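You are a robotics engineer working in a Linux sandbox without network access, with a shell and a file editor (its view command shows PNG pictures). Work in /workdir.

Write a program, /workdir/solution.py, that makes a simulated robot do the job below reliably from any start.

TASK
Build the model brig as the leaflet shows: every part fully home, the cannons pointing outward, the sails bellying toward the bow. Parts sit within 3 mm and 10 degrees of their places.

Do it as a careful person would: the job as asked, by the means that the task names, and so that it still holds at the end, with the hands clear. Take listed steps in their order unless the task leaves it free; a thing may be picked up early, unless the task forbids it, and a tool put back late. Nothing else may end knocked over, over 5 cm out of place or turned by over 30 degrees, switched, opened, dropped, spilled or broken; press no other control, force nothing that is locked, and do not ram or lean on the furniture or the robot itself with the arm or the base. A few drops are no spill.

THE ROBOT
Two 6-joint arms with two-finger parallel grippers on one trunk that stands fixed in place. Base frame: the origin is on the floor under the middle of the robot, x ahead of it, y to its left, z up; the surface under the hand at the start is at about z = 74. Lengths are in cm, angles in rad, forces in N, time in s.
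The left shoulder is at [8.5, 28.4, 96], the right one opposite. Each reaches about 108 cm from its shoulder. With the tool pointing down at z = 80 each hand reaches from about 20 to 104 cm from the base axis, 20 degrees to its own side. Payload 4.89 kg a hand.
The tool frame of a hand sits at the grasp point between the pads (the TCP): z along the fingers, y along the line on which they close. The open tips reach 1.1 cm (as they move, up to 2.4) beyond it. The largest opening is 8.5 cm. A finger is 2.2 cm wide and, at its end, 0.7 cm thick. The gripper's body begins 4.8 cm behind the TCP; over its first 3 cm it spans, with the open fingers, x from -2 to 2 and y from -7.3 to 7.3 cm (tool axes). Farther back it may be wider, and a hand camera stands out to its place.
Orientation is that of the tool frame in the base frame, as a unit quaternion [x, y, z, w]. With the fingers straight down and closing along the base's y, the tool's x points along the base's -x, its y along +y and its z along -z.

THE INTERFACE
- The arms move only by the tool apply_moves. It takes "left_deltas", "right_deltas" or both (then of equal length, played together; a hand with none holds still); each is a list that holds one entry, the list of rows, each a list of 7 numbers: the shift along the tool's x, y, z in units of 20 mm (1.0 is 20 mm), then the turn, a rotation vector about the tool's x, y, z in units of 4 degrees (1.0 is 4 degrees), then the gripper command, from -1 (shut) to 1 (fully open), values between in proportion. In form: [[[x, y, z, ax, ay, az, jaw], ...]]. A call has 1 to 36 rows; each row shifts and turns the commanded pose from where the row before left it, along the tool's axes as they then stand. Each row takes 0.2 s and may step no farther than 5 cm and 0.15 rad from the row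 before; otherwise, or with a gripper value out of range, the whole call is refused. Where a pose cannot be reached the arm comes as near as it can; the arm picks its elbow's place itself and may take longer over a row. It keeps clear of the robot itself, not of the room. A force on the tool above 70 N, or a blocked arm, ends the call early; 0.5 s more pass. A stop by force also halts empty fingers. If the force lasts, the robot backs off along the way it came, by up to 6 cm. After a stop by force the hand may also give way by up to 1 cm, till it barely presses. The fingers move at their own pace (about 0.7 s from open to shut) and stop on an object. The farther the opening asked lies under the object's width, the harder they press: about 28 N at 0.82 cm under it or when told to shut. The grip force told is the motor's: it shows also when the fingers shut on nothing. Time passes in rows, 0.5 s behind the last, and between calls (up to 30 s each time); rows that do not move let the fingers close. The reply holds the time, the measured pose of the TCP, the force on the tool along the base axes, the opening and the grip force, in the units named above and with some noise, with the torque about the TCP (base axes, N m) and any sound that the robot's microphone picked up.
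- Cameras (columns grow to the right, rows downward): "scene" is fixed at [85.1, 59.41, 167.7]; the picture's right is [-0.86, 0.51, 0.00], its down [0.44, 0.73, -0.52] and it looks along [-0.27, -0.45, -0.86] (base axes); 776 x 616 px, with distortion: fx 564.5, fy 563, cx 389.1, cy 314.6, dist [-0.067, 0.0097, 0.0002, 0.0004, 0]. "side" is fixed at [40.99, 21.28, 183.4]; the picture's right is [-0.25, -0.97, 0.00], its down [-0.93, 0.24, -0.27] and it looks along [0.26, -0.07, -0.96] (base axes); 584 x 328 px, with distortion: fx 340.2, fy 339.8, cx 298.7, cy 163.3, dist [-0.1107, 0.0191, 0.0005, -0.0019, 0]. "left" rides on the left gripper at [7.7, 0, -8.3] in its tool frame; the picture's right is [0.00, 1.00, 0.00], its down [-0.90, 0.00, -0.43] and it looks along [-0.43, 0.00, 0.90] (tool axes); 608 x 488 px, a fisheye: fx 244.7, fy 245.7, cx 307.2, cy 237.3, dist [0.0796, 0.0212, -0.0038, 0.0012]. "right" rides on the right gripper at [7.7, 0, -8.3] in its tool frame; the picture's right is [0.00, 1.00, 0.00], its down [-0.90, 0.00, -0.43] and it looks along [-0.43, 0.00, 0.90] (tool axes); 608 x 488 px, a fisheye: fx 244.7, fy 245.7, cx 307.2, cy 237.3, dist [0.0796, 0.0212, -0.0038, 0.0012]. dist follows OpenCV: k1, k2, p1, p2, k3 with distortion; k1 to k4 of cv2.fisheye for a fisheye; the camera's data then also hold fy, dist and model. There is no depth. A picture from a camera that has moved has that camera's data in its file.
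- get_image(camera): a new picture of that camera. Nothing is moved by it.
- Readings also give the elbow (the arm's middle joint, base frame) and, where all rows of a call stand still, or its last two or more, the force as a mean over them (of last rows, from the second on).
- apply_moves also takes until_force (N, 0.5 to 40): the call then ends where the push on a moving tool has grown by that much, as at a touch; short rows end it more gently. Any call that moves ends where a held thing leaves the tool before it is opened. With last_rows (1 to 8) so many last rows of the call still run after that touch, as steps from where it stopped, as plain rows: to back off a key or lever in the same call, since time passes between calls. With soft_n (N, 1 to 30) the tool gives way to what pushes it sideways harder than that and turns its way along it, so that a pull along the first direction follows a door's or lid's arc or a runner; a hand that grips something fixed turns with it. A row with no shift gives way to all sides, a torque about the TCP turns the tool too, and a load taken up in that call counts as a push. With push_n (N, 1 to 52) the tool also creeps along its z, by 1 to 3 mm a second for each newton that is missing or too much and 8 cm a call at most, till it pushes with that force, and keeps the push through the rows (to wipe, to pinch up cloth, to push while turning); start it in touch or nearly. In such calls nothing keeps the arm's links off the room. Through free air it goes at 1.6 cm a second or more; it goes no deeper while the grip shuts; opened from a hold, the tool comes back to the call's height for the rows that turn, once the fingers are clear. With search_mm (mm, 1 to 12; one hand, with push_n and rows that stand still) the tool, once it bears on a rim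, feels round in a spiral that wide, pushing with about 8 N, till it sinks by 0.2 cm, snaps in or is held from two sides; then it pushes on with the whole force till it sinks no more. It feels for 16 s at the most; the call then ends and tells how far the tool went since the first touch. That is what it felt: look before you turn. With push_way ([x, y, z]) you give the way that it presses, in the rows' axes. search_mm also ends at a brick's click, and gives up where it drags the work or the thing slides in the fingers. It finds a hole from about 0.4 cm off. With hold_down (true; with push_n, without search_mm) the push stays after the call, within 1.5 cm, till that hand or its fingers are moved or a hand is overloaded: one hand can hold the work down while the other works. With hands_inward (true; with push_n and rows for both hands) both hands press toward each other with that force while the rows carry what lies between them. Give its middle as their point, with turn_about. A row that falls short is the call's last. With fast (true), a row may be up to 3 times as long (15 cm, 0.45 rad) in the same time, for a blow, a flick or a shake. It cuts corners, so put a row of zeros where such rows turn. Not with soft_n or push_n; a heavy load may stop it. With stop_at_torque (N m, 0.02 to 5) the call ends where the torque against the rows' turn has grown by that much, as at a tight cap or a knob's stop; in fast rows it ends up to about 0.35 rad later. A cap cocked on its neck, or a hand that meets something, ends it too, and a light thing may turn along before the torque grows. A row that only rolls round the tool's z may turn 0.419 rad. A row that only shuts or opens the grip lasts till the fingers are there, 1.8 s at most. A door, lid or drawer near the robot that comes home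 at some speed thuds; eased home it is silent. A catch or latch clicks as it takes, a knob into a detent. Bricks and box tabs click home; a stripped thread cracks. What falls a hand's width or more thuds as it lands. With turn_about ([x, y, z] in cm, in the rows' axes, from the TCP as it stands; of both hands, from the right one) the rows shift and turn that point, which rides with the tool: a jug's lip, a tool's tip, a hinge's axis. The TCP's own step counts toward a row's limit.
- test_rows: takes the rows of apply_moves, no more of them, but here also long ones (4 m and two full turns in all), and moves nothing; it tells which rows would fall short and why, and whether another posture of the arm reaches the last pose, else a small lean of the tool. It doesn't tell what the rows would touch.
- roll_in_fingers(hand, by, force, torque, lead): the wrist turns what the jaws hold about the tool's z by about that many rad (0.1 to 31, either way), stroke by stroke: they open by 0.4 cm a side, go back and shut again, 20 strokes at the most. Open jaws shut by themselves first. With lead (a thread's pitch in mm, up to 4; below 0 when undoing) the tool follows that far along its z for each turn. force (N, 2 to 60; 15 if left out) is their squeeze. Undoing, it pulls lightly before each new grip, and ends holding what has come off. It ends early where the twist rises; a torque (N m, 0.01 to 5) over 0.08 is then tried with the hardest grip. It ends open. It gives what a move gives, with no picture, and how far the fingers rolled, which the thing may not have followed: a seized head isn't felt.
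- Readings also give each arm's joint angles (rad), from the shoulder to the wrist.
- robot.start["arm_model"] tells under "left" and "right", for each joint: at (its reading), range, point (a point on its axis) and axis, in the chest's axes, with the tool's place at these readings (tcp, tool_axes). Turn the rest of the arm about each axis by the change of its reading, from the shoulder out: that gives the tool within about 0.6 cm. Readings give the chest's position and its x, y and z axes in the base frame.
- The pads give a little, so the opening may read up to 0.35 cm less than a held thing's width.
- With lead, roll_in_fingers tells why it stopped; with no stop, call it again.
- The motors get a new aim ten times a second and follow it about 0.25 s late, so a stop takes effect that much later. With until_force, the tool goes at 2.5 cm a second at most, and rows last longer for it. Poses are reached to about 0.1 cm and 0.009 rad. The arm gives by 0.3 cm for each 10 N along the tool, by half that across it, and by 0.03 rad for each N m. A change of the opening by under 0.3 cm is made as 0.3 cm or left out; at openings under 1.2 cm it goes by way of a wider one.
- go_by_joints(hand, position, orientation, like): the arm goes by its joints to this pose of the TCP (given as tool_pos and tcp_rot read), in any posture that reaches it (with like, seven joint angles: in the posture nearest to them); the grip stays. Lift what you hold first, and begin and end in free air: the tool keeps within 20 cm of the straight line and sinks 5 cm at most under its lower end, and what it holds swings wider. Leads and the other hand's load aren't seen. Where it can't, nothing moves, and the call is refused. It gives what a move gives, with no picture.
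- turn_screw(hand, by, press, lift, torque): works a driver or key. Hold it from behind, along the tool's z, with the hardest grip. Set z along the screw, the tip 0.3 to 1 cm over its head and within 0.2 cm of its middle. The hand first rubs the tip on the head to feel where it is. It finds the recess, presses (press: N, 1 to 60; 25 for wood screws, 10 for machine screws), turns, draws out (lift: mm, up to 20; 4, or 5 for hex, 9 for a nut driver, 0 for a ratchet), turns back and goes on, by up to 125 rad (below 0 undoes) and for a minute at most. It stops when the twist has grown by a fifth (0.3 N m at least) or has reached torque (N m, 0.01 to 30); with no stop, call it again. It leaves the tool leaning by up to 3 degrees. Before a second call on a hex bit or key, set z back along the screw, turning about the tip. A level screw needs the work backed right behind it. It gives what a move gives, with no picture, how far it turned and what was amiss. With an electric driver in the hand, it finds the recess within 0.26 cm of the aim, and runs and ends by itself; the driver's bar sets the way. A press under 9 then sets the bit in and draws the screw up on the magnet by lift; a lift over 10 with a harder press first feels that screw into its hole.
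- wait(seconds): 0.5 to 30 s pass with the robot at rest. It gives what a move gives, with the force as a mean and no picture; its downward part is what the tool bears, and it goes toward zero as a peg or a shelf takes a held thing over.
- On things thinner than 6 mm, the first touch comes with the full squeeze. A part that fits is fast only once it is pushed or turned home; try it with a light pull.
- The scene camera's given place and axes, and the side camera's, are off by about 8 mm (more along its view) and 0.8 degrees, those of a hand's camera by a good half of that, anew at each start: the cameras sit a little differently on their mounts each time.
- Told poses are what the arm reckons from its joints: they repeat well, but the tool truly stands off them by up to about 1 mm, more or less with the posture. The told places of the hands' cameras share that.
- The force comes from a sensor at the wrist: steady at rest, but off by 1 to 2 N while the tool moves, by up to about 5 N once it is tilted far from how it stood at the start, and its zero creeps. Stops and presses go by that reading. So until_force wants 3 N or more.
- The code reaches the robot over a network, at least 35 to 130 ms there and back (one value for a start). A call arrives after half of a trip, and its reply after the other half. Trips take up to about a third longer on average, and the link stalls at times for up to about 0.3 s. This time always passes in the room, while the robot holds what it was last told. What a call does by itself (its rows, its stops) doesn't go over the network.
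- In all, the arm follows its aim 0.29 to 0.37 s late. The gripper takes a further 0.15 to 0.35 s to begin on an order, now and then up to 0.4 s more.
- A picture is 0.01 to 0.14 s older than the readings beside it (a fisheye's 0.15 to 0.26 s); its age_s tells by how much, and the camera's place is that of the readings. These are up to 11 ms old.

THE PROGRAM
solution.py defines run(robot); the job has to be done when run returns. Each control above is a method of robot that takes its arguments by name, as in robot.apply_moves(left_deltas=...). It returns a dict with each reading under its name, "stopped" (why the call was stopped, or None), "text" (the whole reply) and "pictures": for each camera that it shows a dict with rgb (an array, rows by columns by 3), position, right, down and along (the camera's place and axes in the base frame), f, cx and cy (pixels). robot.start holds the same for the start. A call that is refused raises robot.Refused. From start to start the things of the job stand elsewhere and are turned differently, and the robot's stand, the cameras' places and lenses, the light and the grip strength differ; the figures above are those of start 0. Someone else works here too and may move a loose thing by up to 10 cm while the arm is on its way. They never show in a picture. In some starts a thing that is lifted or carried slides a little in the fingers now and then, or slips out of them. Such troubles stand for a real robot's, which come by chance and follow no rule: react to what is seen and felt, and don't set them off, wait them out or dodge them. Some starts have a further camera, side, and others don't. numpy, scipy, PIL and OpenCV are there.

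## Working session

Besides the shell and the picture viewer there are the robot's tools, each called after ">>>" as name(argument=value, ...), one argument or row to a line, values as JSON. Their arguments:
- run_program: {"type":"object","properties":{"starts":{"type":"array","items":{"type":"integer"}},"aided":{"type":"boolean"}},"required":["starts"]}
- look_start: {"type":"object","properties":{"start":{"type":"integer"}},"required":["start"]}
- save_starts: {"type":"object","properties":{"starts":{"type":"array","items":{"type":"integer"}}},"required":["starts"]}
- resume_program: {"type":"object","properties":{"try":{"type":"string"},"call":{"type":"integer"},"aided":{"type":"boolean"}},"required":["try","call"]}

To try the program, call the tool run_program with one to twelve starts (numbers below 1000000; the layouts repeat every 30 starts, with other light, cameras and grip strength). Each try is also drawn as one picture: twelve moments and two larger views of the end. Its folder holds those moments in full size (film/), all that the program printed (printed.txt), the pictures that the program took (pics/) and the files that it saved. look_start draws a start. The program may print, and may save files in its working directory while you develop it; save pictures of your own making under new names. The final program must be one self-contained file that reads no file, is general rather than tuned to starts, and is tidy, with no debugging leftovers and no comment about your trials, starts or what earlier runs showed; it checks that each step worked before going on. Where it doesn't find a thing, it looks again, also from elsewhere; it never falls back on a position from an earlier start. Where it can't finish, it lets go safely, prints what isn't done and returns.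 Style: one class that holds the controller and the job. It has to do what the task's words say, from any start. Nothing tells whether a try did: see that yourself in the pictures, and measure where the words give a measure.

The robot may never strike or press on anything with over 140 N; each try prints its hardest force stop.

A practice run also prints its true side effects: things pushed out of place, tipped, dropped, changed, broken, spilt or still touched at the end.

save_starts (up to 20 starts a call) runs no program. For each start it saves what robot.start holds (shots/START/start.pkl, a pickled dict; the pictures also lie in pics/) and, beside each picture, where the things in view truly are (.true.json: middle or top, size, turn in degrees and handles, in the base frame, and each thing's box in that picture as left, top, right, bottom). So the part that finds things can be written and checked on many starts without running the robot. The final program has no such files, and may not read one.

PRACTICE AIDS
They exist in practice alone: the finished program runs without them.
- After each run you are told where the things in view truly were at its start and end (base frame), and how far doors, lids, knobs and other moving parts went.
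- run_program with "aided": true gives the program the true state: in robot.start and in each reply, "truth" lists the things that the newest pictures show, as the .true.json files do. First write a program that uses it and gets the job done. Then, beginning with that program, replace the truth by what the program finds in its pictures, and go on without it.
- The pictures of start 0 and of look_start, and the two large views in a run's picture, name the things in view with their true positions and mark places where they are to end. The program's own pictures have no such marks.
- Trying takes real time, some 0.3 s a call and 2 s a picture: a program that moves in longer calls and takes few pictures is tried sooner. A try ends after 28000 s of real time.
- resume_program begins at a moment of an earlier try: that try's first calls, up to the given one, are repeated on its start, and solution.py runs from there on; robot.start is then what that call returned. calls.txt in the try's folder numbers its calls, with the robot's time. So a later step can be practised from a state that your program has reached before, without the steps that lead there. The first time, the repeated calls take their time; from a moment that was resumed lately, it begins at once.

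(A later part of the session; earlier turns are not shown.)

```bash
cd /workdir && cat src/g_bench.py src/h_parts.py
```

```text
# ------------------------------------------------------------------ hull, mat and leaflet

def level_grid(middle, size, cell, height):
    """Points of a level grid; rows run with y and columns with x."""
    x, y = np.meshgrid(*[middle[i] + np.arange(-size[i] / 2, size[i] / 2, cell) for i in (0, 1)])
    return np.dstack([x, y, np.full(x.shape, height)])


def rectified(view, grid, others=()):
    """The view's balanced colours drawn on a grid, and where it sees the grid."""
    coarse = grid[1::3, 1::3]
    seen = sees(view, coarse.reshape(-1, 3), others).reshape(coarse.shape[:2])
    seen = np.pad(seen.repeat(3, 0).repeat(3, 1), (0, 2))[:grid.shape[0], :grid.shape[1]]
    return colours_at(view, grid), seen


def mosaic(views, grid):
    """The views' colours on a grid, the nearer ones counting for more; grey where none sees it."""
    total, count = np.full(grid.shape, 1e-4), np.full(grid.shape[:2], 1e-6)
    for view in views:
        colours, seen = rectified(view, grid)
        weight = seen * (20 / norm(grid - view.pose[:3, 3])) ** 4
        total += weight[..., None] * colours
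        count += weight
    return np.float32(total / count[..., None])


def find_pattern(image, grid, area, patches, yaws):
    """The pose at which patches (corners, value) on a dark area best match an image, and how well."""
    cell = grid[0, 1, 0] - grid[0, 0, 0]
    half = int(norm(area).max() / cell) + 1

    def match(yaw):
        pattern, within = np.zeros((2, 2 * half + 1, 2 * half + 1), np.float32)
        for canvas, corners, value in [(within, area, 1)] + [(pattern, *patch) for patch in patches]:
            pixels = carry(spin(Z, yaw), corners)[:, :2] / cell + half
            cv2.fillConvexPoly(canvas, cv2.convexHull(np.int32(pixels * 16)), value, shift=4)
        pattern = (pattern - pattern[within > 0].mean()) * within
        sums = [cv2.matchTemplate(a, b, cv2.TM_CCORR) for a, b in ((image, pattern), (image, within), (image ** 2, within))]
        scatter = np.maximum(sums[2] - sums[1] ** 2 / within.sum(), 0.01 * within.sum())
        _, best, _, (column, row) = cv2.minMaxLoc(np.float32(sums[0] / np.sqrt(scatter * (pattern ** 2).sum())))
        return best, yaw, tuple(grid[row + half, column + half])

    best, yaw, at = max(map(match, max(map(match, yaws))[1] + np.arange(-4, 5)))
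    return pose(at) @ spin(Z, yaw), best


def find_hull(views, near=None):
    """The hull's pose, by its light deck with the dark pockets, and how well that matches."""
    grid = level_grid((75, 5), (100, 140), 0.4, DECK_TOP) if near is None else level_grid(near[:, 3], (72, 72), 0.4, DECK_TOP)
    yaws = range(0, 360, 6) if near is None else np.degrees(turn_of(near)[2]) + np.arange(-30, 31, 6)
    deck = mirrored(np.c_[GUNWALE, np.zeros(len(GUNWALE))], Y)
    pockets = [(box(sx - 0.4, sy - 0.4, 0, 0, x, y), 0) for x, y, sx, sy in itertools.chain(*POCKETS.values())]
    return find_pattern(mosaic(views, grid)[..., 0] / 110, grid, deck * (1.08, 1.3, 1),
                        [(deck * (0.97, 0.9, 1), 1)] + pockets, yaws)


def find_mat(views, hull):
    """The pose of the green mat under the hull, with x away from the robot."""
    grid = level_grid(hull[:, 3], (130, 136), 0.4, MAT_TOP - 0.2)
    green = -2.5 * np.clip(tones(mosaic(views, grid))[..., 1], -0.35, 0.05)
    area, mat = box(*(2 * MAT_HALF + 4), 0, 0), box(*(2 * MAT_HALF - 0.4), 0, 0)
    return nudged(find_pattern(green, grid, area, [(mat, 1)], range(-60, 61, 5))[0], 0.2 * Z)


def find_leaflet(views, mat):
    """The pose of the leaflet's lower edge, white on the table behind the mat, and how well that matches."""
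    grid = level_grid(carry(mat, (MAT_HALF[0] + 8) * X), (76, 110), 0.4, TABLE_TOP)
    white = -4 * np.clip(tones(mosaic(views, grid))[..., 1:].sum(-1), 0.05, 0.4)
    return find_pattern(white, grid, box(5, 50, 0, 0), [(box(2.5, 42, 0, 0, 1.25), 1)], range(-42, 43, 6))


def over_mat(mat, points, margin):
    return (abs((points[..., :2] - mat[:2, 3]) @ mat[:2, :2]) < MAT_HALF + margin).all(-1)


def bench_ground(mat, middle, half):
    """A stretch of the mat and the table: how high its points lie, and which backdrop they show."""
    def shows(points):
        on_table = (points[..., :2] - mat[:2, 3]) @ mat[:2, 0] > -MAT_HALF[0] - TABLE_LIP
        return np.where(over_mat(mat, points, -0.6), BACKDROPS['mat'], BACKDROPS['table'] * on_table)
    return Record(low=middle[:2] - half, high=middle[:2] + half, shows=shows,
                  height=lambda points: np.where(over_mat(mat, points, -0.3), MAT_TOP, TABLE_TOP))


# -------------------------------------------------------------------------- finding parts

# A cell of a chart has for its backdrop 0 (not known) or the number of a paint; some paints come mixed with others.
BACKDROPS = {name: i + 1 for i, name in enumerate(PAINTS)}
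MIXED_WITH = {'table': {'mat': 1, 'shadow': 0.04}, 'tan': {'shadow': 0.02}, 'black': {'brass': 0.2}}
SHADES, CELL = 40, 0.2


@functools.cache
def evidence_table():
    """For each backdrop and colour, the log odds of each paint against that backdrop."""
    levels = np.float32((np.arange(SHADES) + 0.5) ** 2 * 280 / SHADES ** 2)
    colours, likely = tones(np.array(list(itertools.product(levels, repeat=3)))), {}
    for name, (spread, *shades) in PAINTS.items():
        spreads = np.array([0.15 + spread, spread, spread])
        apart = norm((colours[:, None] - tones(np.array(shades))) / spreads)
        likely[name] = ((1 + apart ** 2 / 6) ** -4.5).mean(1, keepdims=True) / spreads.prod()
    paints = np.hstack(list(likely.values()))
    stray, table = 0.1 * paints.mean(1, keepdims=True) + 0.01, [np.zeros_like(paints)]
    for name in PAINTS:
        backdrop = likely[name] + sum(weight * likely[other] for other, weight in MIXED_WITH.get(name, {}).items())
        table.append(np.log((paints + 0.1 * backdrop + 0.5 * stray) / (backdrop + stray)))
    return np.float32(np.vstack(table))


def evidence_rows(backdrops, colours):
    shades = np.minimum(np.sqrt(colours / 280) * SHADES, SHADES - 1).astype(np.int32)
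    return backdrops * SHADES ** 3 + shades @ (SHADES ** 2, SHADES, 1)


def likeness(thing, views, others):
    """The mean log odds that a thing's paints show at its place, rather than the bench or the deck."""
    shape, total, area = thing.shape, 0.0, 0.5
    at, ways = carry(thing.place, shape.skin_at), shape.skin_way @ thing.place[:3, :3].T
    for view in views:
        areas = shape.skin_area * np.maximum((unit(view.pose[:3, 3] - at) * ways).sum(1), 0)
        areas *= sees(view, at + 0.08 * ways, others) & (shape.skin_paint != list(PAINTS).index('cloth'))
        colours = colours_at(view, at[None])[0]
        odds = [evidence_table()[evidence_rows(BACKDROPS[name], colours), shape.skin_paint] for name in ('table', 'tan')]
        total, area = total + areas @ np.minimum(*odds), area + areas.sum()
    return total / area


def make_chart(view, ground, others):
    """A picture laid on the mat's level; each cell holds its row of the evidence table and its backdrop's height."""
    eye = view.pose[:3, 3]
    low, high = np.maximum(ground.low - 16, eye[:2] - 42), np.minimum(ground.high + 16, eye[:2] + 42)
    grid = level_grid((low + high) / 2, np.maximum(high - low, 2), CELL, MAT_TOP)
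    colours, seen = rectified(view, grid)
    seen = cv2.erode(np.uint8(seen), np.ones((3, 3)), borderValue=0)
    chart = Record(eye=np.float32(eye), grid=np.float32(grid), rows=np.int32(evidence_rows(ground.shows(grid), colours)),
                   tops=np.float32(np.where(seen, 0, np.inf)))
    for shape, place in others:
        cover(chart, shape, place)
    return chart


def cells_behind(chart, points):
    """The columns and the rows of the cells before which these points appear."""
    stretch = np.float32((chart.eye[2] - MAT_TOP) / CELL) / np.maximum(chart.eye[2] - points[..., 2], 1)
    below = (chart.eye - chart.grid[0, 0]) / np.float32(CELL) + np.float32(0.5)
    return [((points[..., i] - chart.eye[i]) * stretch + below[i]).astype(np.int32) for i in (0, 1)]


def read_chart(chart, points):
    """The rows of the evidence table for what the chart shows at these points; 0 where they are hidden."""
    cells = np.ravel_multi_index(cells_behind(chart, points)[::-1], chart.rows.shape, mode='clip')
    return chart.rows.take(cells) * (points[..., 2] > chart.tops.take(cells))


def cover(chart, shape, place):
    """Draws a known thing into a chart, as the backdrop of what lies before it."""
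    back = inverse(place)
    for hull, (corners, paint) in zip(shape.hulls, shape.pieces):
        contour, mask = cv2.convexHull(np.stack(cells_behind(chart, carry(place, corners)), 1)), np.zeros_like(chart.rows, np.uint8)
        cv2.polylines(cv2.fillConvexPoly(mask, contour, BACKDROPS[paint] + 1), [contour], True, 1, 2)
        cells, planes = np.flatnonzero(mask), np.unique(hull.equations.round(4), axis=0)
        eye = planes @ np.r_[carry(back, chart.eye), 1]
        if len(cells) and eye.max() > 0:
            planes, eye = np.float32(planes[eye > 0] @ back), np.float32(eye[eye > 0, None])
            foot = np.minimum(planes[:, :3] @ chart.grid.reshape(-1, 3)[cells].T + planes[:, 3:], 0)
            tops = MAT_TOP + (chart.eye[2] - MAT_TOP) * (foot / (foot - eye)).min(0)
            tops = np.maximum(tops, carry(place, corners)[:, 2].min() + 0.01)
            cells, tops = cells[tops > chart.tops.take(cells)], tops[tops > chart.tops.take(cells)]
            chart.tops.put(cells, tops)
            chart.rows.put(cells, chart.rows.take(cells) % SHADES ** 3 + np.int32(mask.take(cells) - 1) * SHADES ** 3)


def trust(charts, points, most):
    """How much each chart counts for each point: the nearest few that see it count."""
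    weights = np.array([(read_chart(c, points) > 0) * (25 / np.maximum(norm(points - c.eye), 18)) ** 3 for c in charts])
    weights[weights < np.sort(weights, 0)[-min(most, len(charts))]] = 0
    return weights / (weights.sum(0) + 0.1)


def rate(rest, places, charts, trusts, count=300):
    """The evidence, in cm², that the charts give for a part resting so at each of these poses."""
    shape, places = rest.shape, np.float32(places)
    pick = slice(None, None, max(1, len(shape.skin_at) // count))
    points = carry(places, np.float32(shape.skin_at[pick]))
    total = np.zeros(len(places))
    for chart, weights in zip(charts, np.broadcast_to(trusts, (len(charts), len(places)))):
        i = np.flatnonzero(weights)
        if len(i):
            eyes = ((chart.eye - places[i, :3, 3])[:, None] @ places[i, :3, :3])[:, 0]
            areas = shown_areas(shape, unit(eyes - np.float32(rest.centre)), pick)
            evidence = evidence_table()[read_chart(chart, points[i]), shape.skin_paint[pick]]
            total[i] += weights[i] * (areas * evidence).sum(1) * pick.step
    return total


def rests_of(kind):
    """The ways in which a part stays put: on its stand, or on a face of its outline."""
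    if kind.rests is None:
        shape = kind.shape
        masses = [hull.volume / (4 if paint == 'cloth' else 1) for hull, (_, paint) in zip(shape.hulls, shape.pieces)]
        centre = np.average([hull.points.mean(0) for hull in shape.hulls], 0, masses)
        planes = ConvexHull(shape.corners).equations
        heights = -(planes[:, :3] @ centre + planes[:, 3])
        kind.rests, downs = [], []
        for i in np.argsort(heights):
            down = planes[i, :3]
            steady = heights[i] < heights[planes[:, :3] @ down > 0.99].min() + 1e-3
            inside = (planes[:, :3] @ (centre + (heights[i] - 1e-3) * down) + planes[:, 3]).max() < 0
            if steady and inside and heights[i] < 2 * heights.min() and not any(down @ other > 0.95 for other in downs):
                downs += [variant[:3, :3] @ down for variant in kind.variants]
                kind.rests.append(Record(kind=kind, shape=shape, centre=centre, stand=None,
                                         place=pose(heights[i] * Z) @ swing(down, -Z) @ pose(-centre)))
        if kind.stand:
            both = shape.pieces + [(carry(kind.stand.place, c), paint) for c, paint in kind.stand.shape.pieces]
            kind.rests.append(Record(kind=kind, shape=make_shape(both, 0.3), centre=centre, stand=kind.stand,
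                                     place=pose(-centre * (1, 1, 0)) @ inverse(kind.stand.place)))
        for rest in kind.rests:
            rest.wide = norm(carry(rest.place, rest.shape.corners)[:, :2]).max()
    return kind.rests


def dropped(rest, places, ground):
    """These poses, raised or sunk till the shape touches the ground."""
    points, places = carry(places, rest.stand.place[None, :3, 3] if rest.stand else rest.shape.cloud), places.copy()
    places[:, 2, 3] -= (points[..., 2] - ground.height(points)).min(1)
    return places


def guesses(rest, charts, ground):
    """Rough poses at which a part might rest so: the best for each neighbourhood and heading."""
    feet = level_grid((ground.low + ground.high) / 2, ground.high - ground.low, 0.6, 0).reshape(-1, 3)
    feet[:, 2] = ground.height(feet)
    centres = np.float32(feet + carry(rest.place, rest.centre))
    trusts, odds = trust(charts, centres, 4), evidence_table()[:, np.unique(rest.shape.skin_paint)].max(1)
    likely = np.flatnonzero((trusts * [np.minimum(odds[read_chart(c, centres)], 2) for c in charts]).sum(0) > 0.9)
    full = 360 / len(rest.kind.variants) if abs(rest.place[2, 2]) > 0.9 else 360
    yaws = np.linspace(0, full, int(full * rest.wide / 50) + 4)[1:]
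    turns, scores = np.array([spin(Z, yaw) @ rest.place for yaw in yaws]), np.zeros((len(feet), len(yaws)))
    for first in range(0, len(likely), 100):
        batch = likely[first:first + 100]
        places = np.repeat(turns[None], len(batch), 0)
        places[..., :3, 3] += feet[batch, None]
        scores[batch] = rate(rest, places.reshape(-1, 4, 4), charts, trusts[:, batch].repeat(len(yaws), 1),
                             90).reshape(len(batch), -1)
    kept, feet, scores = [], feet[likely], scores[likely]
    while len(kept) < 60 and scores.max(initial=0) > 2:
        i, j = np.unravel_index(scores.argmax(), scores.shape)
        kept.append(Record(rest=rest, place=pose(feet[i]) @ turns[j], score=scores[i, j], at=feet[i]))
        alike = abs((yaws - yaws[j] + full / 2) % full - full / 2) < min(50, full / 3)
        scores[np.outer(norm(feet - feet[i]) < 1.5, alike)] = 0
    return kept


def shaken_about(place, rest, size, count, turning, noise):
    """A pose, and others that are shifted and turned about the outer axes by about so many cm."""
    shifts, turns = noise.normal(size=(2, count, 3)) * size * (np.arange(count) > 0)[:, None]
    about, places = carry(place, rest.centre), np.repeat(place[None], count, 0)
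    turns = Rotation.from_rotvec(turns * turning / rest.wide).as_matrix()
    places[:, :3, :3] = turns @ place[:3, :3]
    places[:, :3, 3] = about + shifts + turns @ (place[:3, 3] - about)
    return places


def polish(guess, charts, trusts, ground):
    """Shakes a guess about, keeping what the charts like best and what lies lowest."""
    rest, noise = guess.rest, np.random.default_rng(0)
    guess.on_edge = np.ptp(ground.height(carry(guess.place, 1.2 * rest.shape.corners))) > 0 and not rest.stand
    for size in (0.4, 0.3, 0.2, 0.12) + (0.3, 0.2, 0.12) * bool(guess.on_edge):
        places = shaken_about(guess.place, rest, size, 50, (guess.on_edge, guess.on_edge, 1.3), noise)
        places = dropped(rest, places, ground)
        scores = rate(rest, places, charts, trusts)
        best = (scores - 4 * (places[:, 2, :3] @ rest.centre + places[:, 2, 3])).argmax()
        guess.place, guess.score = places[best], scores[best]


def views_on(shape, place, views, others):
    """The nearest few views that show most of a shape."""
    points = carry(place, shape.cloud[::20])
    views = sorted(views, key=lambda view: norm(view.pose[:3, 3] - place[:3, 3]))
    return list(itertools.islice((view for view in views if sees(view, points, others).mean() > 0.5), 4))


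def fit_part(thing, views, others):
    """Fits a loose part's edges to pictures. Gives its pose and the share of them that they bear out."""
    stiffness = springs((0.5, 0.5, 0.02), (0.1, 0.1, 8)) if thing.upright else springs((0.3, 0.3, 0.06), (3, 3, 6))
    return fit_edges(thing.rest.shape, thing.place, views, stiffness, others)


def make_part(guess, views, ground, others):
    """A guess fitted by its edges, and set level if it stands nearly so."""
    rest, place = guess.rest, guess.place
    if guess.on_edge:
        place = fit_edges(rest.shape, place, views, springs((0.3, 0.3, 0.3), (8, 8, 8)), others, reaches=(6, 4, 3, 2))[0]
    upright = place[2, 2] > 0.993 and not rest.stand
    if upright:
        place = nudged(place, turn=turn_of(swing(place[:3, 2], Z)), about=carry(place, rest.centre))
        levels = ground.height(carry(place, rest.shape.corners))
        place[2, 3] = levels[abs(levels - place[2, 3]).argmin()]
    thing = Record(kind=rest.kind, shape=rest.kind.shape, place=place, loose=True, upright=upright, rest=rest,
                   sure=not guess.on_edge and bool(upright or rest.stand), views=views)
    thing.place, thing.share = fit_part(thing, views, others)
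    return thing


def foremost(rivals, each, share):
    """The guesses that come within this share of the best score, at most so many for each rest."""
    ranked = sorted(rivals, key=lambda guess: -guess.score)
    return ranked[:1] + [guess for i, guess in enumerate(ranked) if i and guess.score > share * ranked[0].score
                         and sum(other.rest is guess.rest for other in ranked[:i]) < each]


def best_of(rivals, views, charts, ground, others):
    """The part that best explains the spot on which these guesses compete."""
    trusts = trust(charts, np.float32([carry(rivals[0].place, rivals[0].rest.centre)]), 6)
    for guess in rivals:
        polish(guess, charts, trusts, ground)
    rivals = foremost(rivals, 2, 0.65)[:8]
    views = views_on(rivals[0].rest.shape, rivals[0].place, views, others)
    things = [make_part(guess, views, ground, others) for guess in rivals]
    for thing in things:
        thing.score = rate(thing.rest, thing.place[None], charts, trusts)[0]
        thing.merit = thing.score * (0.1 + thing.share)
    best = max(things, key=lambda thing: thing.merit)
    for thing in things:
        alike = thing.kind is best.kind and any(angle_between(thing.place @ v, best.place) < 20 for v in best.kind.variants)
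        best.sure &= best.share > 0.38 and (alike or 1.25 * thing.merit < best.merit)
    return best


def find_parts(wanted, views, ground, others):
    """Looks on some ground for parts of the wanted kinds, the clearest first; `others` are known to be there."""
    charts, found = [make_chart(view, ground, others) for view in views], []

    def lacking(kind):
        return sum(other is kind for other in wanted) > sum(thing.kind is kind for thing in found)

    for on_stand in (True, False):
        kinds = filter(lacking, {kind.name: kind for kind in wanted}.values())
        pool = [guess for kind in kinds for rest in rests_of(kind) if bool(rest.stand) == on_stand
                for guess in guesses(rest, charts, ground)]
        for _ in range(2 * len(wanted) + 8):
            pool = sorted((g for g in pool if g.score > 2 and lacking(g.rest.kind)), key=lambda g: -g.score)
            if not pool:
                break
            lead = pool[0]
            near = [norm(g.at - lead.at) < 2.5 for g in pool]
            rivals = foremost(itertools.compress(pool, near), 4, 0.55)[:16]
            best = best_of(rivals, views, charts, ground, others + [(t.rest.shape, t.place) for t in found])
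            pool = [g for g, gone in zip(pool, near) if not gone]
            if best.share > (0.35 if on_stand else 0.25) and best.score > (15 if on_stand else 3):
                found.append(best)
                for chart in charts:
                    cover(chart, best.rest.shape, best.place)
                for g in pool:
                    if norm(g.at - lead.at) < best.shape.radius + g.rest.shape.radius + 2:
                        trusts = trust(charts, np.float32([carry(g.place, g.rest.centre)]), 4)
                        g.score = rate(g.rest, g.place[None], charts, trusts, 90)[0]
    return found
```

```bash
cd /workdir && cat src/i_stray.py src/m_job.py src/n_survey.py
```

```text
def distinct(kind, places, scores, most):
    """The best of these poses, leaving out those that lie much like a better one."""
    probes = kind.shape.middle + 0.7 * kind.shape.radius * np.eye(3)
    marks = np.array([carry(places @ variant, probes) for variant in kind.variants])
    kept, left = [], np.argsort(-scores)[:30 * most]
    while len(left) and len(kept) < most:
        kept.append(left[0])
        left = left[norm(marks[:, left] - marks[0, left[0]]).max(2).min(0) > 0.35 * kind.shape.radius]
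    return places[kept]


def footing(shape, places, ground, others):
    """For poses near each other: 1 where the shape just touches something, down to 0.4 where it floats or sinks in."""
    points = carry(places, shape.cloud[::len(shape.cloud) // 60])
    depth = ground.height(points) - points[..., 2]
    for other, place in others:
        if norm(points[0] - carry(place, other.middle)).min() < other.radius + 2:
            outside = distance(other, carry(inverse(place), points.reshape(-1, 3)))
            depth = np.maximum(depth, -outside.reshape(depth.shape))
    return np.interp(abs(depth.max(1) - 0.05), (0.35, 1.2), (1, 0.4))


def scattered(shape, charts, ground, others, count, noise):
    """Poses at random, with the shape's skin on spots over the bench and the things that show its colours."""
    floor = level_grid((ground.low + ground.high) / 2, ground.high - ground.low, 0.5, TABLE_TOP).reshape(-1, 3)
    spots = np.vstack([floor] + [carry(place, other.cloud) for other, place in others])
    spots = spots[((spots[:, :2] > ground.low) & (spots[:, :2] < ground.high)).all(1)].repeat(4, 0)
    spots = np.float32(spots + noise.uniform((-0.4, -0.4, 0.2), (0.4, 0.4, 3.5), spots.shape))
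    odds = evidence_table()[:, np.unique(shape.skin_paint)].max(1)
    weights = np.mean([np.minimum(odds[read_chart(chart, spots)], 2) for chart in charts], 0, float).clip(0.01) ** 4
    places = np.repeat(np.eye(4)[None], count, 0)
    places[:, :3, :3] = Rotation.from_quat(noise.normal(size=(count, 4))).as_matrix()
    places[:, :3, 3] = (noise.choice(spots, count, p=weights / weights.sum())
                        - carry(places, noise.choice(shape.skin_at, (count, 1)))[:, 0])
    return places


def stray_candidates(kind, views, ground, others):
    charts, noise = [make_chart(view, ground, others) for view in views], np.random.default_rng(0)
    rest, shape = rests_of(kind)[0], kind.shape

    def merit(places):
        return rate(rest, places, charts, 1 / len(charts), 150) * footing(shape, places, ground, others)

    places = scattered(shape, charts, ground, others, 20000, noise)
    scores = np.hstack([rate(rest, batch, charts, 1, 90) for batch in np.split(places, 10)])
    for most, size in ((300, 0.6), (200, 0.5), (140, 0.4), (100, 0.4), (80, 0.3), (60, 0.3), (50, 0.2), (30, 0.12)):
        broods = np.array([shaken_about(place, rest, size, 30, 1, noise) for place in distinct(kind, places, scores, most)])
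        scores = np.array([merit(brood) for brood in broods])
        places, scores = broods[range(len(broods)), scores.argmax(1)], scores.max(1)
    things = []
    for place in distinct(kind, places, scores, 12):
        place, share = fit_edges(shape, place, views, springs([0.3] * 3, [8] * 3), others, reaches=(6, 4, 3, 2, 1.5))
        score = merit(place[None])[0]
        things.append(Record(kind=kind, shape=shape, place=place, loose=True, upright=False, rest=rest, sure=False,
                             views=views, share=share, score=score, merit=score * (0.1 + share)))
    return things


def find_stray(kind, views, ground, others):
    """Looks for a part that may lie anyhow: on the deck, or propped up by something. None if none shows."""
    things = stray_candidates(kind, views, ground, others)
    best = max(things, key=lambda thing: thing.merit)
    return best if best.share > 0.3 and best.score > 2 else None


# -------------------------------------------------------------------------------- the job

def fixture(shape, place):
    return Record(kind=None, shape=shape, place=place, loose=False)


class BrigBuilder:
    """Drives both arms and builds the brig."""

    def __init__(self, robot):
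        self.robot, self.reading = robot, robot.start
        self.kinds = make_kinds()
        self.steps = make_seats(self.kinds)
        self.seats = list(itertools.chain(*self.steps))
        self.jaw = dict.fromkeys(HANDS, FULL_OPENING)
        self.mount = dict.fromkeys(HANDS, np.eye(4))
        self.load = dict.fromkeys(HANDS)
        self.hull = fixture(make_shape(hull_pieces(), 0.5), None)
        self.mat = None
        self.things = []
        self.cloud = None

    # ---- the robot

    def tool(self, hand):
        tool = pose(self.reading[hand + '_tool_pos'])
        tool[:3, :3] = Rotation.from_quat(self.reading[hand + '_tcp_rot']).as_matrix()
        return tool

    def width(self, hand):
        return self.reading[hand + '_grip_width']

    def follow(self, hand, poses, **options):
        """Takes the tool through these poses, one to a row. Tells whether it got through unstopped."""
        jaw = float(np.clip(2 * self.jaw[hand] / FULL_OPENING - 1, -1, 1))
        steps = [inverse(a) @ b for a, b in zip([self.tool(hand)] + poses, poses)]
        rows = [[*map(float, step[:3, 3] / 2), *map(float, np.degrees(turn_of(step)) / 4), jaw] for step in steps]
        for first in range(0, len(rows), 36):
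            self.reading = self.robot.apply_moves(**{hand + '_deltas': [rows[first:first + 36]]}, **options)
            if self.reading['stopped']:
                return False
        return True

    def move(self, hand, goal, stride=2.0, **options):
        return self.follow(hand, between(self.tool(hand), goal, stride) + [goal], **options)

    def set_jaw(self, hand, opening):
        self.jaw[hand] = min(opening, FULL_OPENING)
        self.follow(hand, [self.tool(hand)])

    def view_of(self, hand, picture):
        screens = [(hand_solid(self.width(hand)).screen, self.tool(hand))]
        other = HANDS[hand == 'left']
        return make_view(picture, self.mount[hand], screens + [(hand_solid(self.width(other)), self.tool(other))])

    def snap(self, hand):
        return self.view_of(hand, self.robot.get_image(camera=hand)['pictures'][hand])

    # ---- what is in the way

    def add(self, thing):
        self.things.append(thing)
        self.cloud = None

    def remove(self, thing):
        self.things = [other for other in self.things if other is not thing]
        self.cloud = None

    def relocate(self, thing, place):
        thing.place, self.cloud = place, None

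    def solids(self, *skip):
        return [(thing.shape, thing.place) for thing in self.things if not any(thing is s for s in skip)]

    def floor(self, points):
        """The height of the mat or the table under these points."""
        if self.mat is None:
            return np.full(points.shape[:-1], MAT_TOP)
        return np.where(over_mat(self.mat, points, 0.25), MAT_TOP, TABLE_TOP)

    def obstacles(self, skip=()):
        """Points all over the known things."""
        key = tuple(map(id, skip))
        self.cloud = self.cloud or {}
        if key not in self.cloud:
            clouds = [carry(place, shape.cloud) for shape, place in self.solids(*skip)]
            self.cloud[key] = np.vstack(clouds + [np.zeros((1, 3))]).astype(np.float32)
        return self.cloud[key]

    def room(self, hand, tool, opening, load=None, skip=()):
        """How far arm, hand and load would keep from everything, up to 3 cm; below 0 if out of reach."""
        posture = arm_posture(hand, tool)
        if posture is None:
            return -1.0
        room, cloud = 3.0, self.obstacles(skip)
        bodies = [(hand_solid(opening), tool)] + ([(load.shape, tool @ load.grip)] if load else [])
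        for solid, place in bodies:
            corners = carry(place, solid.corners)
            room = min(room, (corners[:, 2] - self.floor(corners)).min())
            near = cloud[cloud[:, 2] > corners[:, 2].min() - room]
            near = carry(inverse(place).astype(np.float32), near)
            near = near[((near > solid.corners.min(0) - room) & (near < solid.corners.max(0) + room)).all(1)]
            if len(near):
                room = min(room, distance(solid, near).min())
        lowest = posture.joints[:, 2].min()
        near = cloud[cloud[:, 2] > lowest - 10][::3]
        for a, b in zip(posture.joints, posture.joints[1:]):
            along = np.clip((near - a) @ (b - a) / norm(b - a) ** 2, 0, 1)
            room = min(room, norm(near - a - along[:, None] * (b - a)).min(initial=99) - 7)
        return min(room, lowest - MAT_TOP - 8)

    # ---- getting about

    def raised(self, hand, tool, height):
        """This pose at that height, drawn in toward the arm's foot as far as its reach demands."""
        inward = unit(np.array([6, 42 if hand == 'left' else -42, 0]) - tool[:3, 3] * (1, 1, 0))
        poses = (nudged(tool, max(height - tool[2, 3], 0) * Z + pull * inward) for pull in range(0, 30, 2))
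        return next((p for p in poses if arm_posture(hand, p)), tool)

    def route(self, hand, goal):
        """A clear way to the goal, as low as it may be; None if there is none."""
        start, load = self.tool(hand), self.load[hand]
        opening = self.width(hand) if load else max(self.width(hand), self.jaw[hand])
        ends = [(end[:3, 3], self.room(hand, end, opening, load)) for end in (start, goal)]

        def reachable(poses):
            postures = [arm_posture(hand, p) for p in poses]
            return all(postures) and all(abs(a.roll - b.roll) < 1 for a, b in zip(postures, postures[1:]))

        @functools.cache
        def leg(i, j):
            a, b = stops[i], stops[j]
            if np.allclose(a, b):
                return [], []
            for winding in (0, -1, 1):
                poses = between(a, b, 2.0, winding)
                if reachable([a] * bool(arm_posture(hand, a)) + poses):
                    checks = [[p, None] for first in range(4) for p in poses[first::4]]
                    return between(a, b, 3.5 if load else 4.5, winding) + [b], checks
            return None

        def clear(checks, margin):
            for check in checks:
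                if check[1] is None:
                    check[1] = self.room(hand, check[0], opening, load)
                if check[1] < min(margin, *[room - 0.1 + margin / 8 * norm(check[0][:3, 3] - at) for at, room in ends]):
                    return False
            return True

        stops, ways = [start, goal], [(0, 1)]
        for z in np.arange(min(start[2, 3], goal[2, 3]) + 3, 126, 4):
            n = len(stops)
            front = pose((45, (start[1, 3] + goal[1, 3]) / 2, z)) @ DOWN
            stops += [self.raised(hand, start, z), self.raised(hand, goal, z), front]
            ways.insert(n // 3 + 1, (0, n, n + 1, 1))
            ways += [(0, n, n + 2, n + 1, 1)] * int(z > 100)
        for margin, way in itertools.product((1.8, 0.9, 0.3), ways):
            legs = [leg(i, j) for i, j in zip(way, way[1:])]
            if all(legs) and all(clear(checks, margin) for _, checks in legs):
                return [p for poses, _ in legs for p in poses] + [goal]
        return None

    def step_out(self, hand):
        """Eases a hand that has no room above it toward the open. Tells whether it did."""
        def room(way):
            return [self.room(hand, nudged(self.tool(hand), far * way), self.width(hand), self.load[hand])
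                    for far in (1, 2.5, 5, 10, 15)]

        if min(room(Z)) > 1:
            return False
        way = max(ROUND[ROUND[:, 2] > 0], key=lambda way: sum(room(way)) + 5 * min(room(way)))
        return self.move(hand, nudged(self.tool(hand), 5 * way), 0.5, until_force=8)

    def go(self, hand, goal):
        poses = self.route(hand, goal) or (self.step_out(hand) and self.route(hand, goal))
        return bool(poses) and self.follow(hand, poses)

    def park(self, hand):
        """Takes a hand to its own side, out of the other's way."""
        side = 1 if hand == 'left' else -1
        goal = pose((38, 62 * side, 106)) @ spin(Z, 40 * side) @ DOWN
        return norm(self.tool(hand)[:3, 3] - goal[:3, 3]) < 3 or self.go(hand, goal)

    def travel(self, hand, goal, opening=None):
        """Goes to a pose by a clear way, once the other hand is aside. Tells whether it arrived."""
        if opening is not None:
            self.jaw[hand] = min(opening, FULL_OPENING)
        if not self.park(HANDS[hand == 'left']) or not self.go(hand, goal):
            return False
        return norm(self.tool(hand)[:3, 3] - goal[:3, 3]) < 1.5 and angle_between(self.tool(hand), goal) < 3

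    def look(self, hand, target, away, yaw, tilt=0, past=()):
        """A picture of the target, from the clear pose that is nearest to the one asked for and sees past these solids."""
        poses = []
        for turn, lean, more in itertools.product((0, 25, -25, 50, -50), (0, 12, 24, 36, -12, -24), (0, 4, 8, 14)):
            tool = aiming(target, away + more, yaw + turn, tilt + lean)
            hidden = any(hides(solid, carry(inverse(place), target[None]), carry(inverse(place) @ tool, CAMERA), 0.2)[0]
                         for solid, place in past)
            poses.append((abs(turn) / 25 + abs(lean) / 12 + more / 4 + 10 * hidden, tool))
        for _, tool in sorted(poses, key=lambda entry: entry[0]):
            if self.room(hand, tool, self.jaw[hand]) > 2.5 and self.travel(hand, tool):
                return self.snap(hand)
        return None

    # ---- finding things

    def find_ship(self, ahead):
        """Finds the hull, and from its deck how each hand's camera sits. Gives the pictures taken."""
        self.mount = dict.fromkeys(HANDS, np.eye(4))
        views = [self.look('right', np.array([ahead, y, DECK_TOP]), 35, 0) for y in (-8, 18)]
        place, match = find_hull(list(filter(None, views)))
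        self.note('hull', match, place)
        if match < 0.55:
            return []
        self.hull.place, views, places = place, [], []
        with self.keeping_high():
            for hand in HANDS[::-1]:
                own = []
                for x, *stance in ((0, 27, 0, 0), (4, 21, -80, 0), (-8, 22, -30, 25), (-4, 21, 80, 0), (6, 22, 30, 25)):
                    own += filter(None, [self.look(hand, carry(place, x * X), *stance)])
                if len(own) < 3:
                    return []
                fitted, self.mount[hand], share = calibrate(own, find_hull(own, place)[0])
                self.note('calibrated', share)
                if share < 0.5:
                    return []
                views, places = views + own, places + [fitted]
        apart = inverse(places[0]) @ places[1]
        self.hull.place = places[0] @ pose(apart[:3, 3] / 2, turn_of(apart) / 2)
        self.add(self.hull)
        return views

    @contextlib.contextmanager
    def keeping_high(self, kind=None):
        """Keeps the hands above whatever may stand about the hull unseen, and above a part of this kind on its deck."""
        height = np.clip(kind.shape.corners[:, 2].max() if kind else 0, 5, None)
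        guard = fixture(make_shape([(box(100, 40, -8, 5, 0, -5), 'mat'), (box(40, 10, 4, height + 0.1), 'mat')], 2),
                        self.hull.place)
        for hand in HANDS:
            if self.tool(hand)[2, 3] < DECK_TOP + height + 5:
                self.go(hand, self.raised(hand, self.tool(hand), DECK_TOP + height + 6))
        self.add(guard)
        yield
        self.remove(guard)

    def sweep(self, spread=1.0, yaw=0, kind=None):
        """Pictures from all over the mat, or spread wider."""
        spots = {'left': [(-8, 0), (-8, 19), (-8, 38), (10, 38), (10, 19)],
                 'right': [(10, 0), (10, -19), (10, -38), (-8, -38), (-8, -19)]}
        with self.keeping_high(kind):
            views = [self.look(hand, carry(self.mat, np.array([x, y, 0]) * spread), 26, yaw)
                     for hand in HANDS for x, y in spots[hand]]
        return list(filter(None, views))

    def survey(self):
        """Finds the hull, the mat, the leaflet and the parts. Tells whether the hull was found."""
        views = self.find_ship(62) or self.find_ship(74) or self.find_ship(50)
        if views:
            self.mat = find_mat(views, self.hull.place)
            views += self.sweep()
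            self.mat = find_mat(views, self.hull.place)
            place, match = find_leaflet(views, self.mat)
            if match > 0.6:
                self.add(fixture(make_shape(leaflet_pieces(), 1.2), place))
            self.discover(views, bench_ground(self.mat, self.mat[:3, 3], MAT_HALF + 13))
        return bool(views)

    def loose(self, kind=None):
        return [thing for thing in self.things if thing.loose and (kind is None or thing.kind is kind)]

    def missing(self):
        """The kinds of the parts that are neither in their seats nor known to lie anywhere."""
        kinds = []
        for seats in self.steps:
            count = sum(seat.part is None for seat in seats) - len(self.loose(seats[0].kind))
            kinds += [seats[0].kind] * count
        return kinds

    def lacks(self, kind):
        return any(other is kind for other in self.missing())

    def discover(self, views, ground, kind=None):
        """Looks on some ground for the missing parts; one of this kind may also lie anyhow. Gives those found."""
        found = find_parts(self.missing(), views, ground, self.solids()) if views and self.missing() else []
        rival = min((thing for thing in found if thing.kind is kind), key=lambda thing: thing.share, default=None)
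        if len(views) > 1 and self.lacks(kind) and not (rival and rival.share > 0.5):
            plain = [(thing.rest.shape, thing.place) for thing in found if thing is not rival]
            stray = find_stray(kind, views, ground, self.solids() + plain)
            self.note('stray', stray and (stray.score, stray.share), rival and (rival.score, rival.share))
            if stray and not (rival and stray.merit < 1.25 * rival.merit):
                found = [thing for thing in found if thing is not rival] + [stray]
        for thing in found:
            self.add(thing)
            stand = thing.rest.stand
            if stand and not any(shape is stand.shape and norm(place[:2, 3] - thing.place[:2, 3]) < 1.5
                                 for shape, place in self.solids()):
                self.add(fixture(stand.shape, thing.place @ stand.place))
        return found

    def forget_gone(self, views):
        """Forgets the loose parts whose places these pictures show to be bare. Gives those parts."""
        gone = []
        for thing in self.loose():
            centre = carry(thing.place, thing.rest.centre)
            near = [view for view in views if norm(view.pose[:3, 3] - centre) < 35 and sees(view, centre[None])[0]]
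            if near:
                charts = [make_chart(view, bench_ground(self.mat, centre, 0), self.solids(thing)) for view in near]
                if rate(thing.rest, thing.place[None], charts, trust(charts, np.float32([centre]), 4))[0] < -1.5:
                    self.remove(thing)
                    gone.append(thing)
        return gone

    def pictures(self, point, stances, past=()):
        """Pictures about a point from these stances (offset, distance, yaw, tilt), by the nearer hand if it can."""
        for hand in sorted(HANDS, key=lambda hand: norm(self.tool(hand)[:3, 3] - point)):
            views = list(filter(None, [self.look(hand, point + offset, *stance, past) for offset, *stance in stances]))
            if len(views) > 1:
                break
        return views

    def look_round(self, point, away, tilt, past=()):
        """Pictures of a spot from three sides."""
        return self.pictures(point, [(0, away, yaw, tilt) for yaw in (-55, 0, 55)], past)

    def examine(self, thing):
        """Looks closely at a part whose lie is in doubt, and finds it anew."""
        centre = carry(thing.place, thing.rest.centre)
        views = self.look_round(centre, 12 + 1.5 * thing.shape.radius, 33, self.solids(thing))
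        self.remove(thing)
        found = self.discover(views, bench_ground(self.mat, centre, 7), thing.kind)
        for other in found:
            other.sure = True
        if not any(other.kind is thing.kind for other in found):
            self.rescan(centre, thing.kind)

    def rescan(self, point, kind):
        """Looks afresh at everything about a spot, where a part of this kind may have got to."""
        point = np.array([*point[:2], MAT_TOP])
        stances = [((-4, -4, 0), 26, 25, 15), ((9, -8, 0), 26, 60, 0), ((9, 8, 0), 26, -60, 0), ((-4, 4, 0), 26, -25, 15)]
        with self.keeping_high(kind):
            views = self.pictures(point, stances)
        self.forget_gone(views)
        self.discover(views, bench_ground(self.mat, point, 17), kind)

    def search(self, kind):
        """Looks for a part of this kind all over the bench, ever wider, and closely along the ship."""
        for spread, yaw in ((1.0, 0), (1.3, 45), (0.8, -45)):
            if self.lacks(kind):
                views = self.sweep(spread, yaw, kind)
                self.forget_gone(views)
                for thing in self.loose():
                    if spread > 1 and not thing.sure:
                        self.remove(thing)
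                self.discover(views, bench_ground(self.mat, self.mat[:3, 3], MAT_HALF + 20))
            for x in (-9, 9, 28, -28):
                if self.lacks(kind):
                    self.rescan(carry(self.hull.place, spread * x * X), kind)

    def shift_ship(self, change):
        for thing in [self.hull] + [seat.part for seat in self.seats if seat.part]:
            self.relocate(thing, change @ thing.place)

    def sight_deck(self, view, at, others, reaches=(6, 3, 2, 1.5)):
        """Corrects the ship's pose by the pockets' rims about a point. Tells whether they were there."""
        stiffness, moved = springs((0.2, 0.2, 0.01), (0.02, 0.02, 0.5)), np.zeros(6)
        for reach in reaches:
            rims, gain, miss, clear = measure_rims(view, nudged(self.hull.place, moved[:3], moved[3:], at), reach, others)
            weights = 1 / (1 + (norm(rims - at) / 7) ** 2)
            moved += solve_robustly(np.c_[gain, np.cross(rims - at, gain)], miss, clear * weights, stiffness, moved,
                                    0.3 * reach)
        share = (weights * clear * (abs(miss) < 1)).sum() / (weights.sum() + 3)
        self.note('rims', len(rims), share, moved)
        if share > 0.25:
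            self.shift_ship(nudged(np.eye(4), moved[:3], moved[3:], at))
        return share > 0.25

    def refind_ship(self, hand):
        """Finds the hull anew when it is not where it was."""
        middle = self.hull.place[:3, 3]
        views = list(filter(None, [self.look(hand, middle, 32, yaw, 10) for yaw in (-40, 40)]))
        place, match = find_hull(views, self.hull.place)
        if match > 0.4:
            self.shift_ship(place @ inverse(self.hull.place))
            for view in views:
                self.sight_deck(view, place[:3, 3], self.solids(self.hull), (8, 6, 4, 3, 2.5))
```

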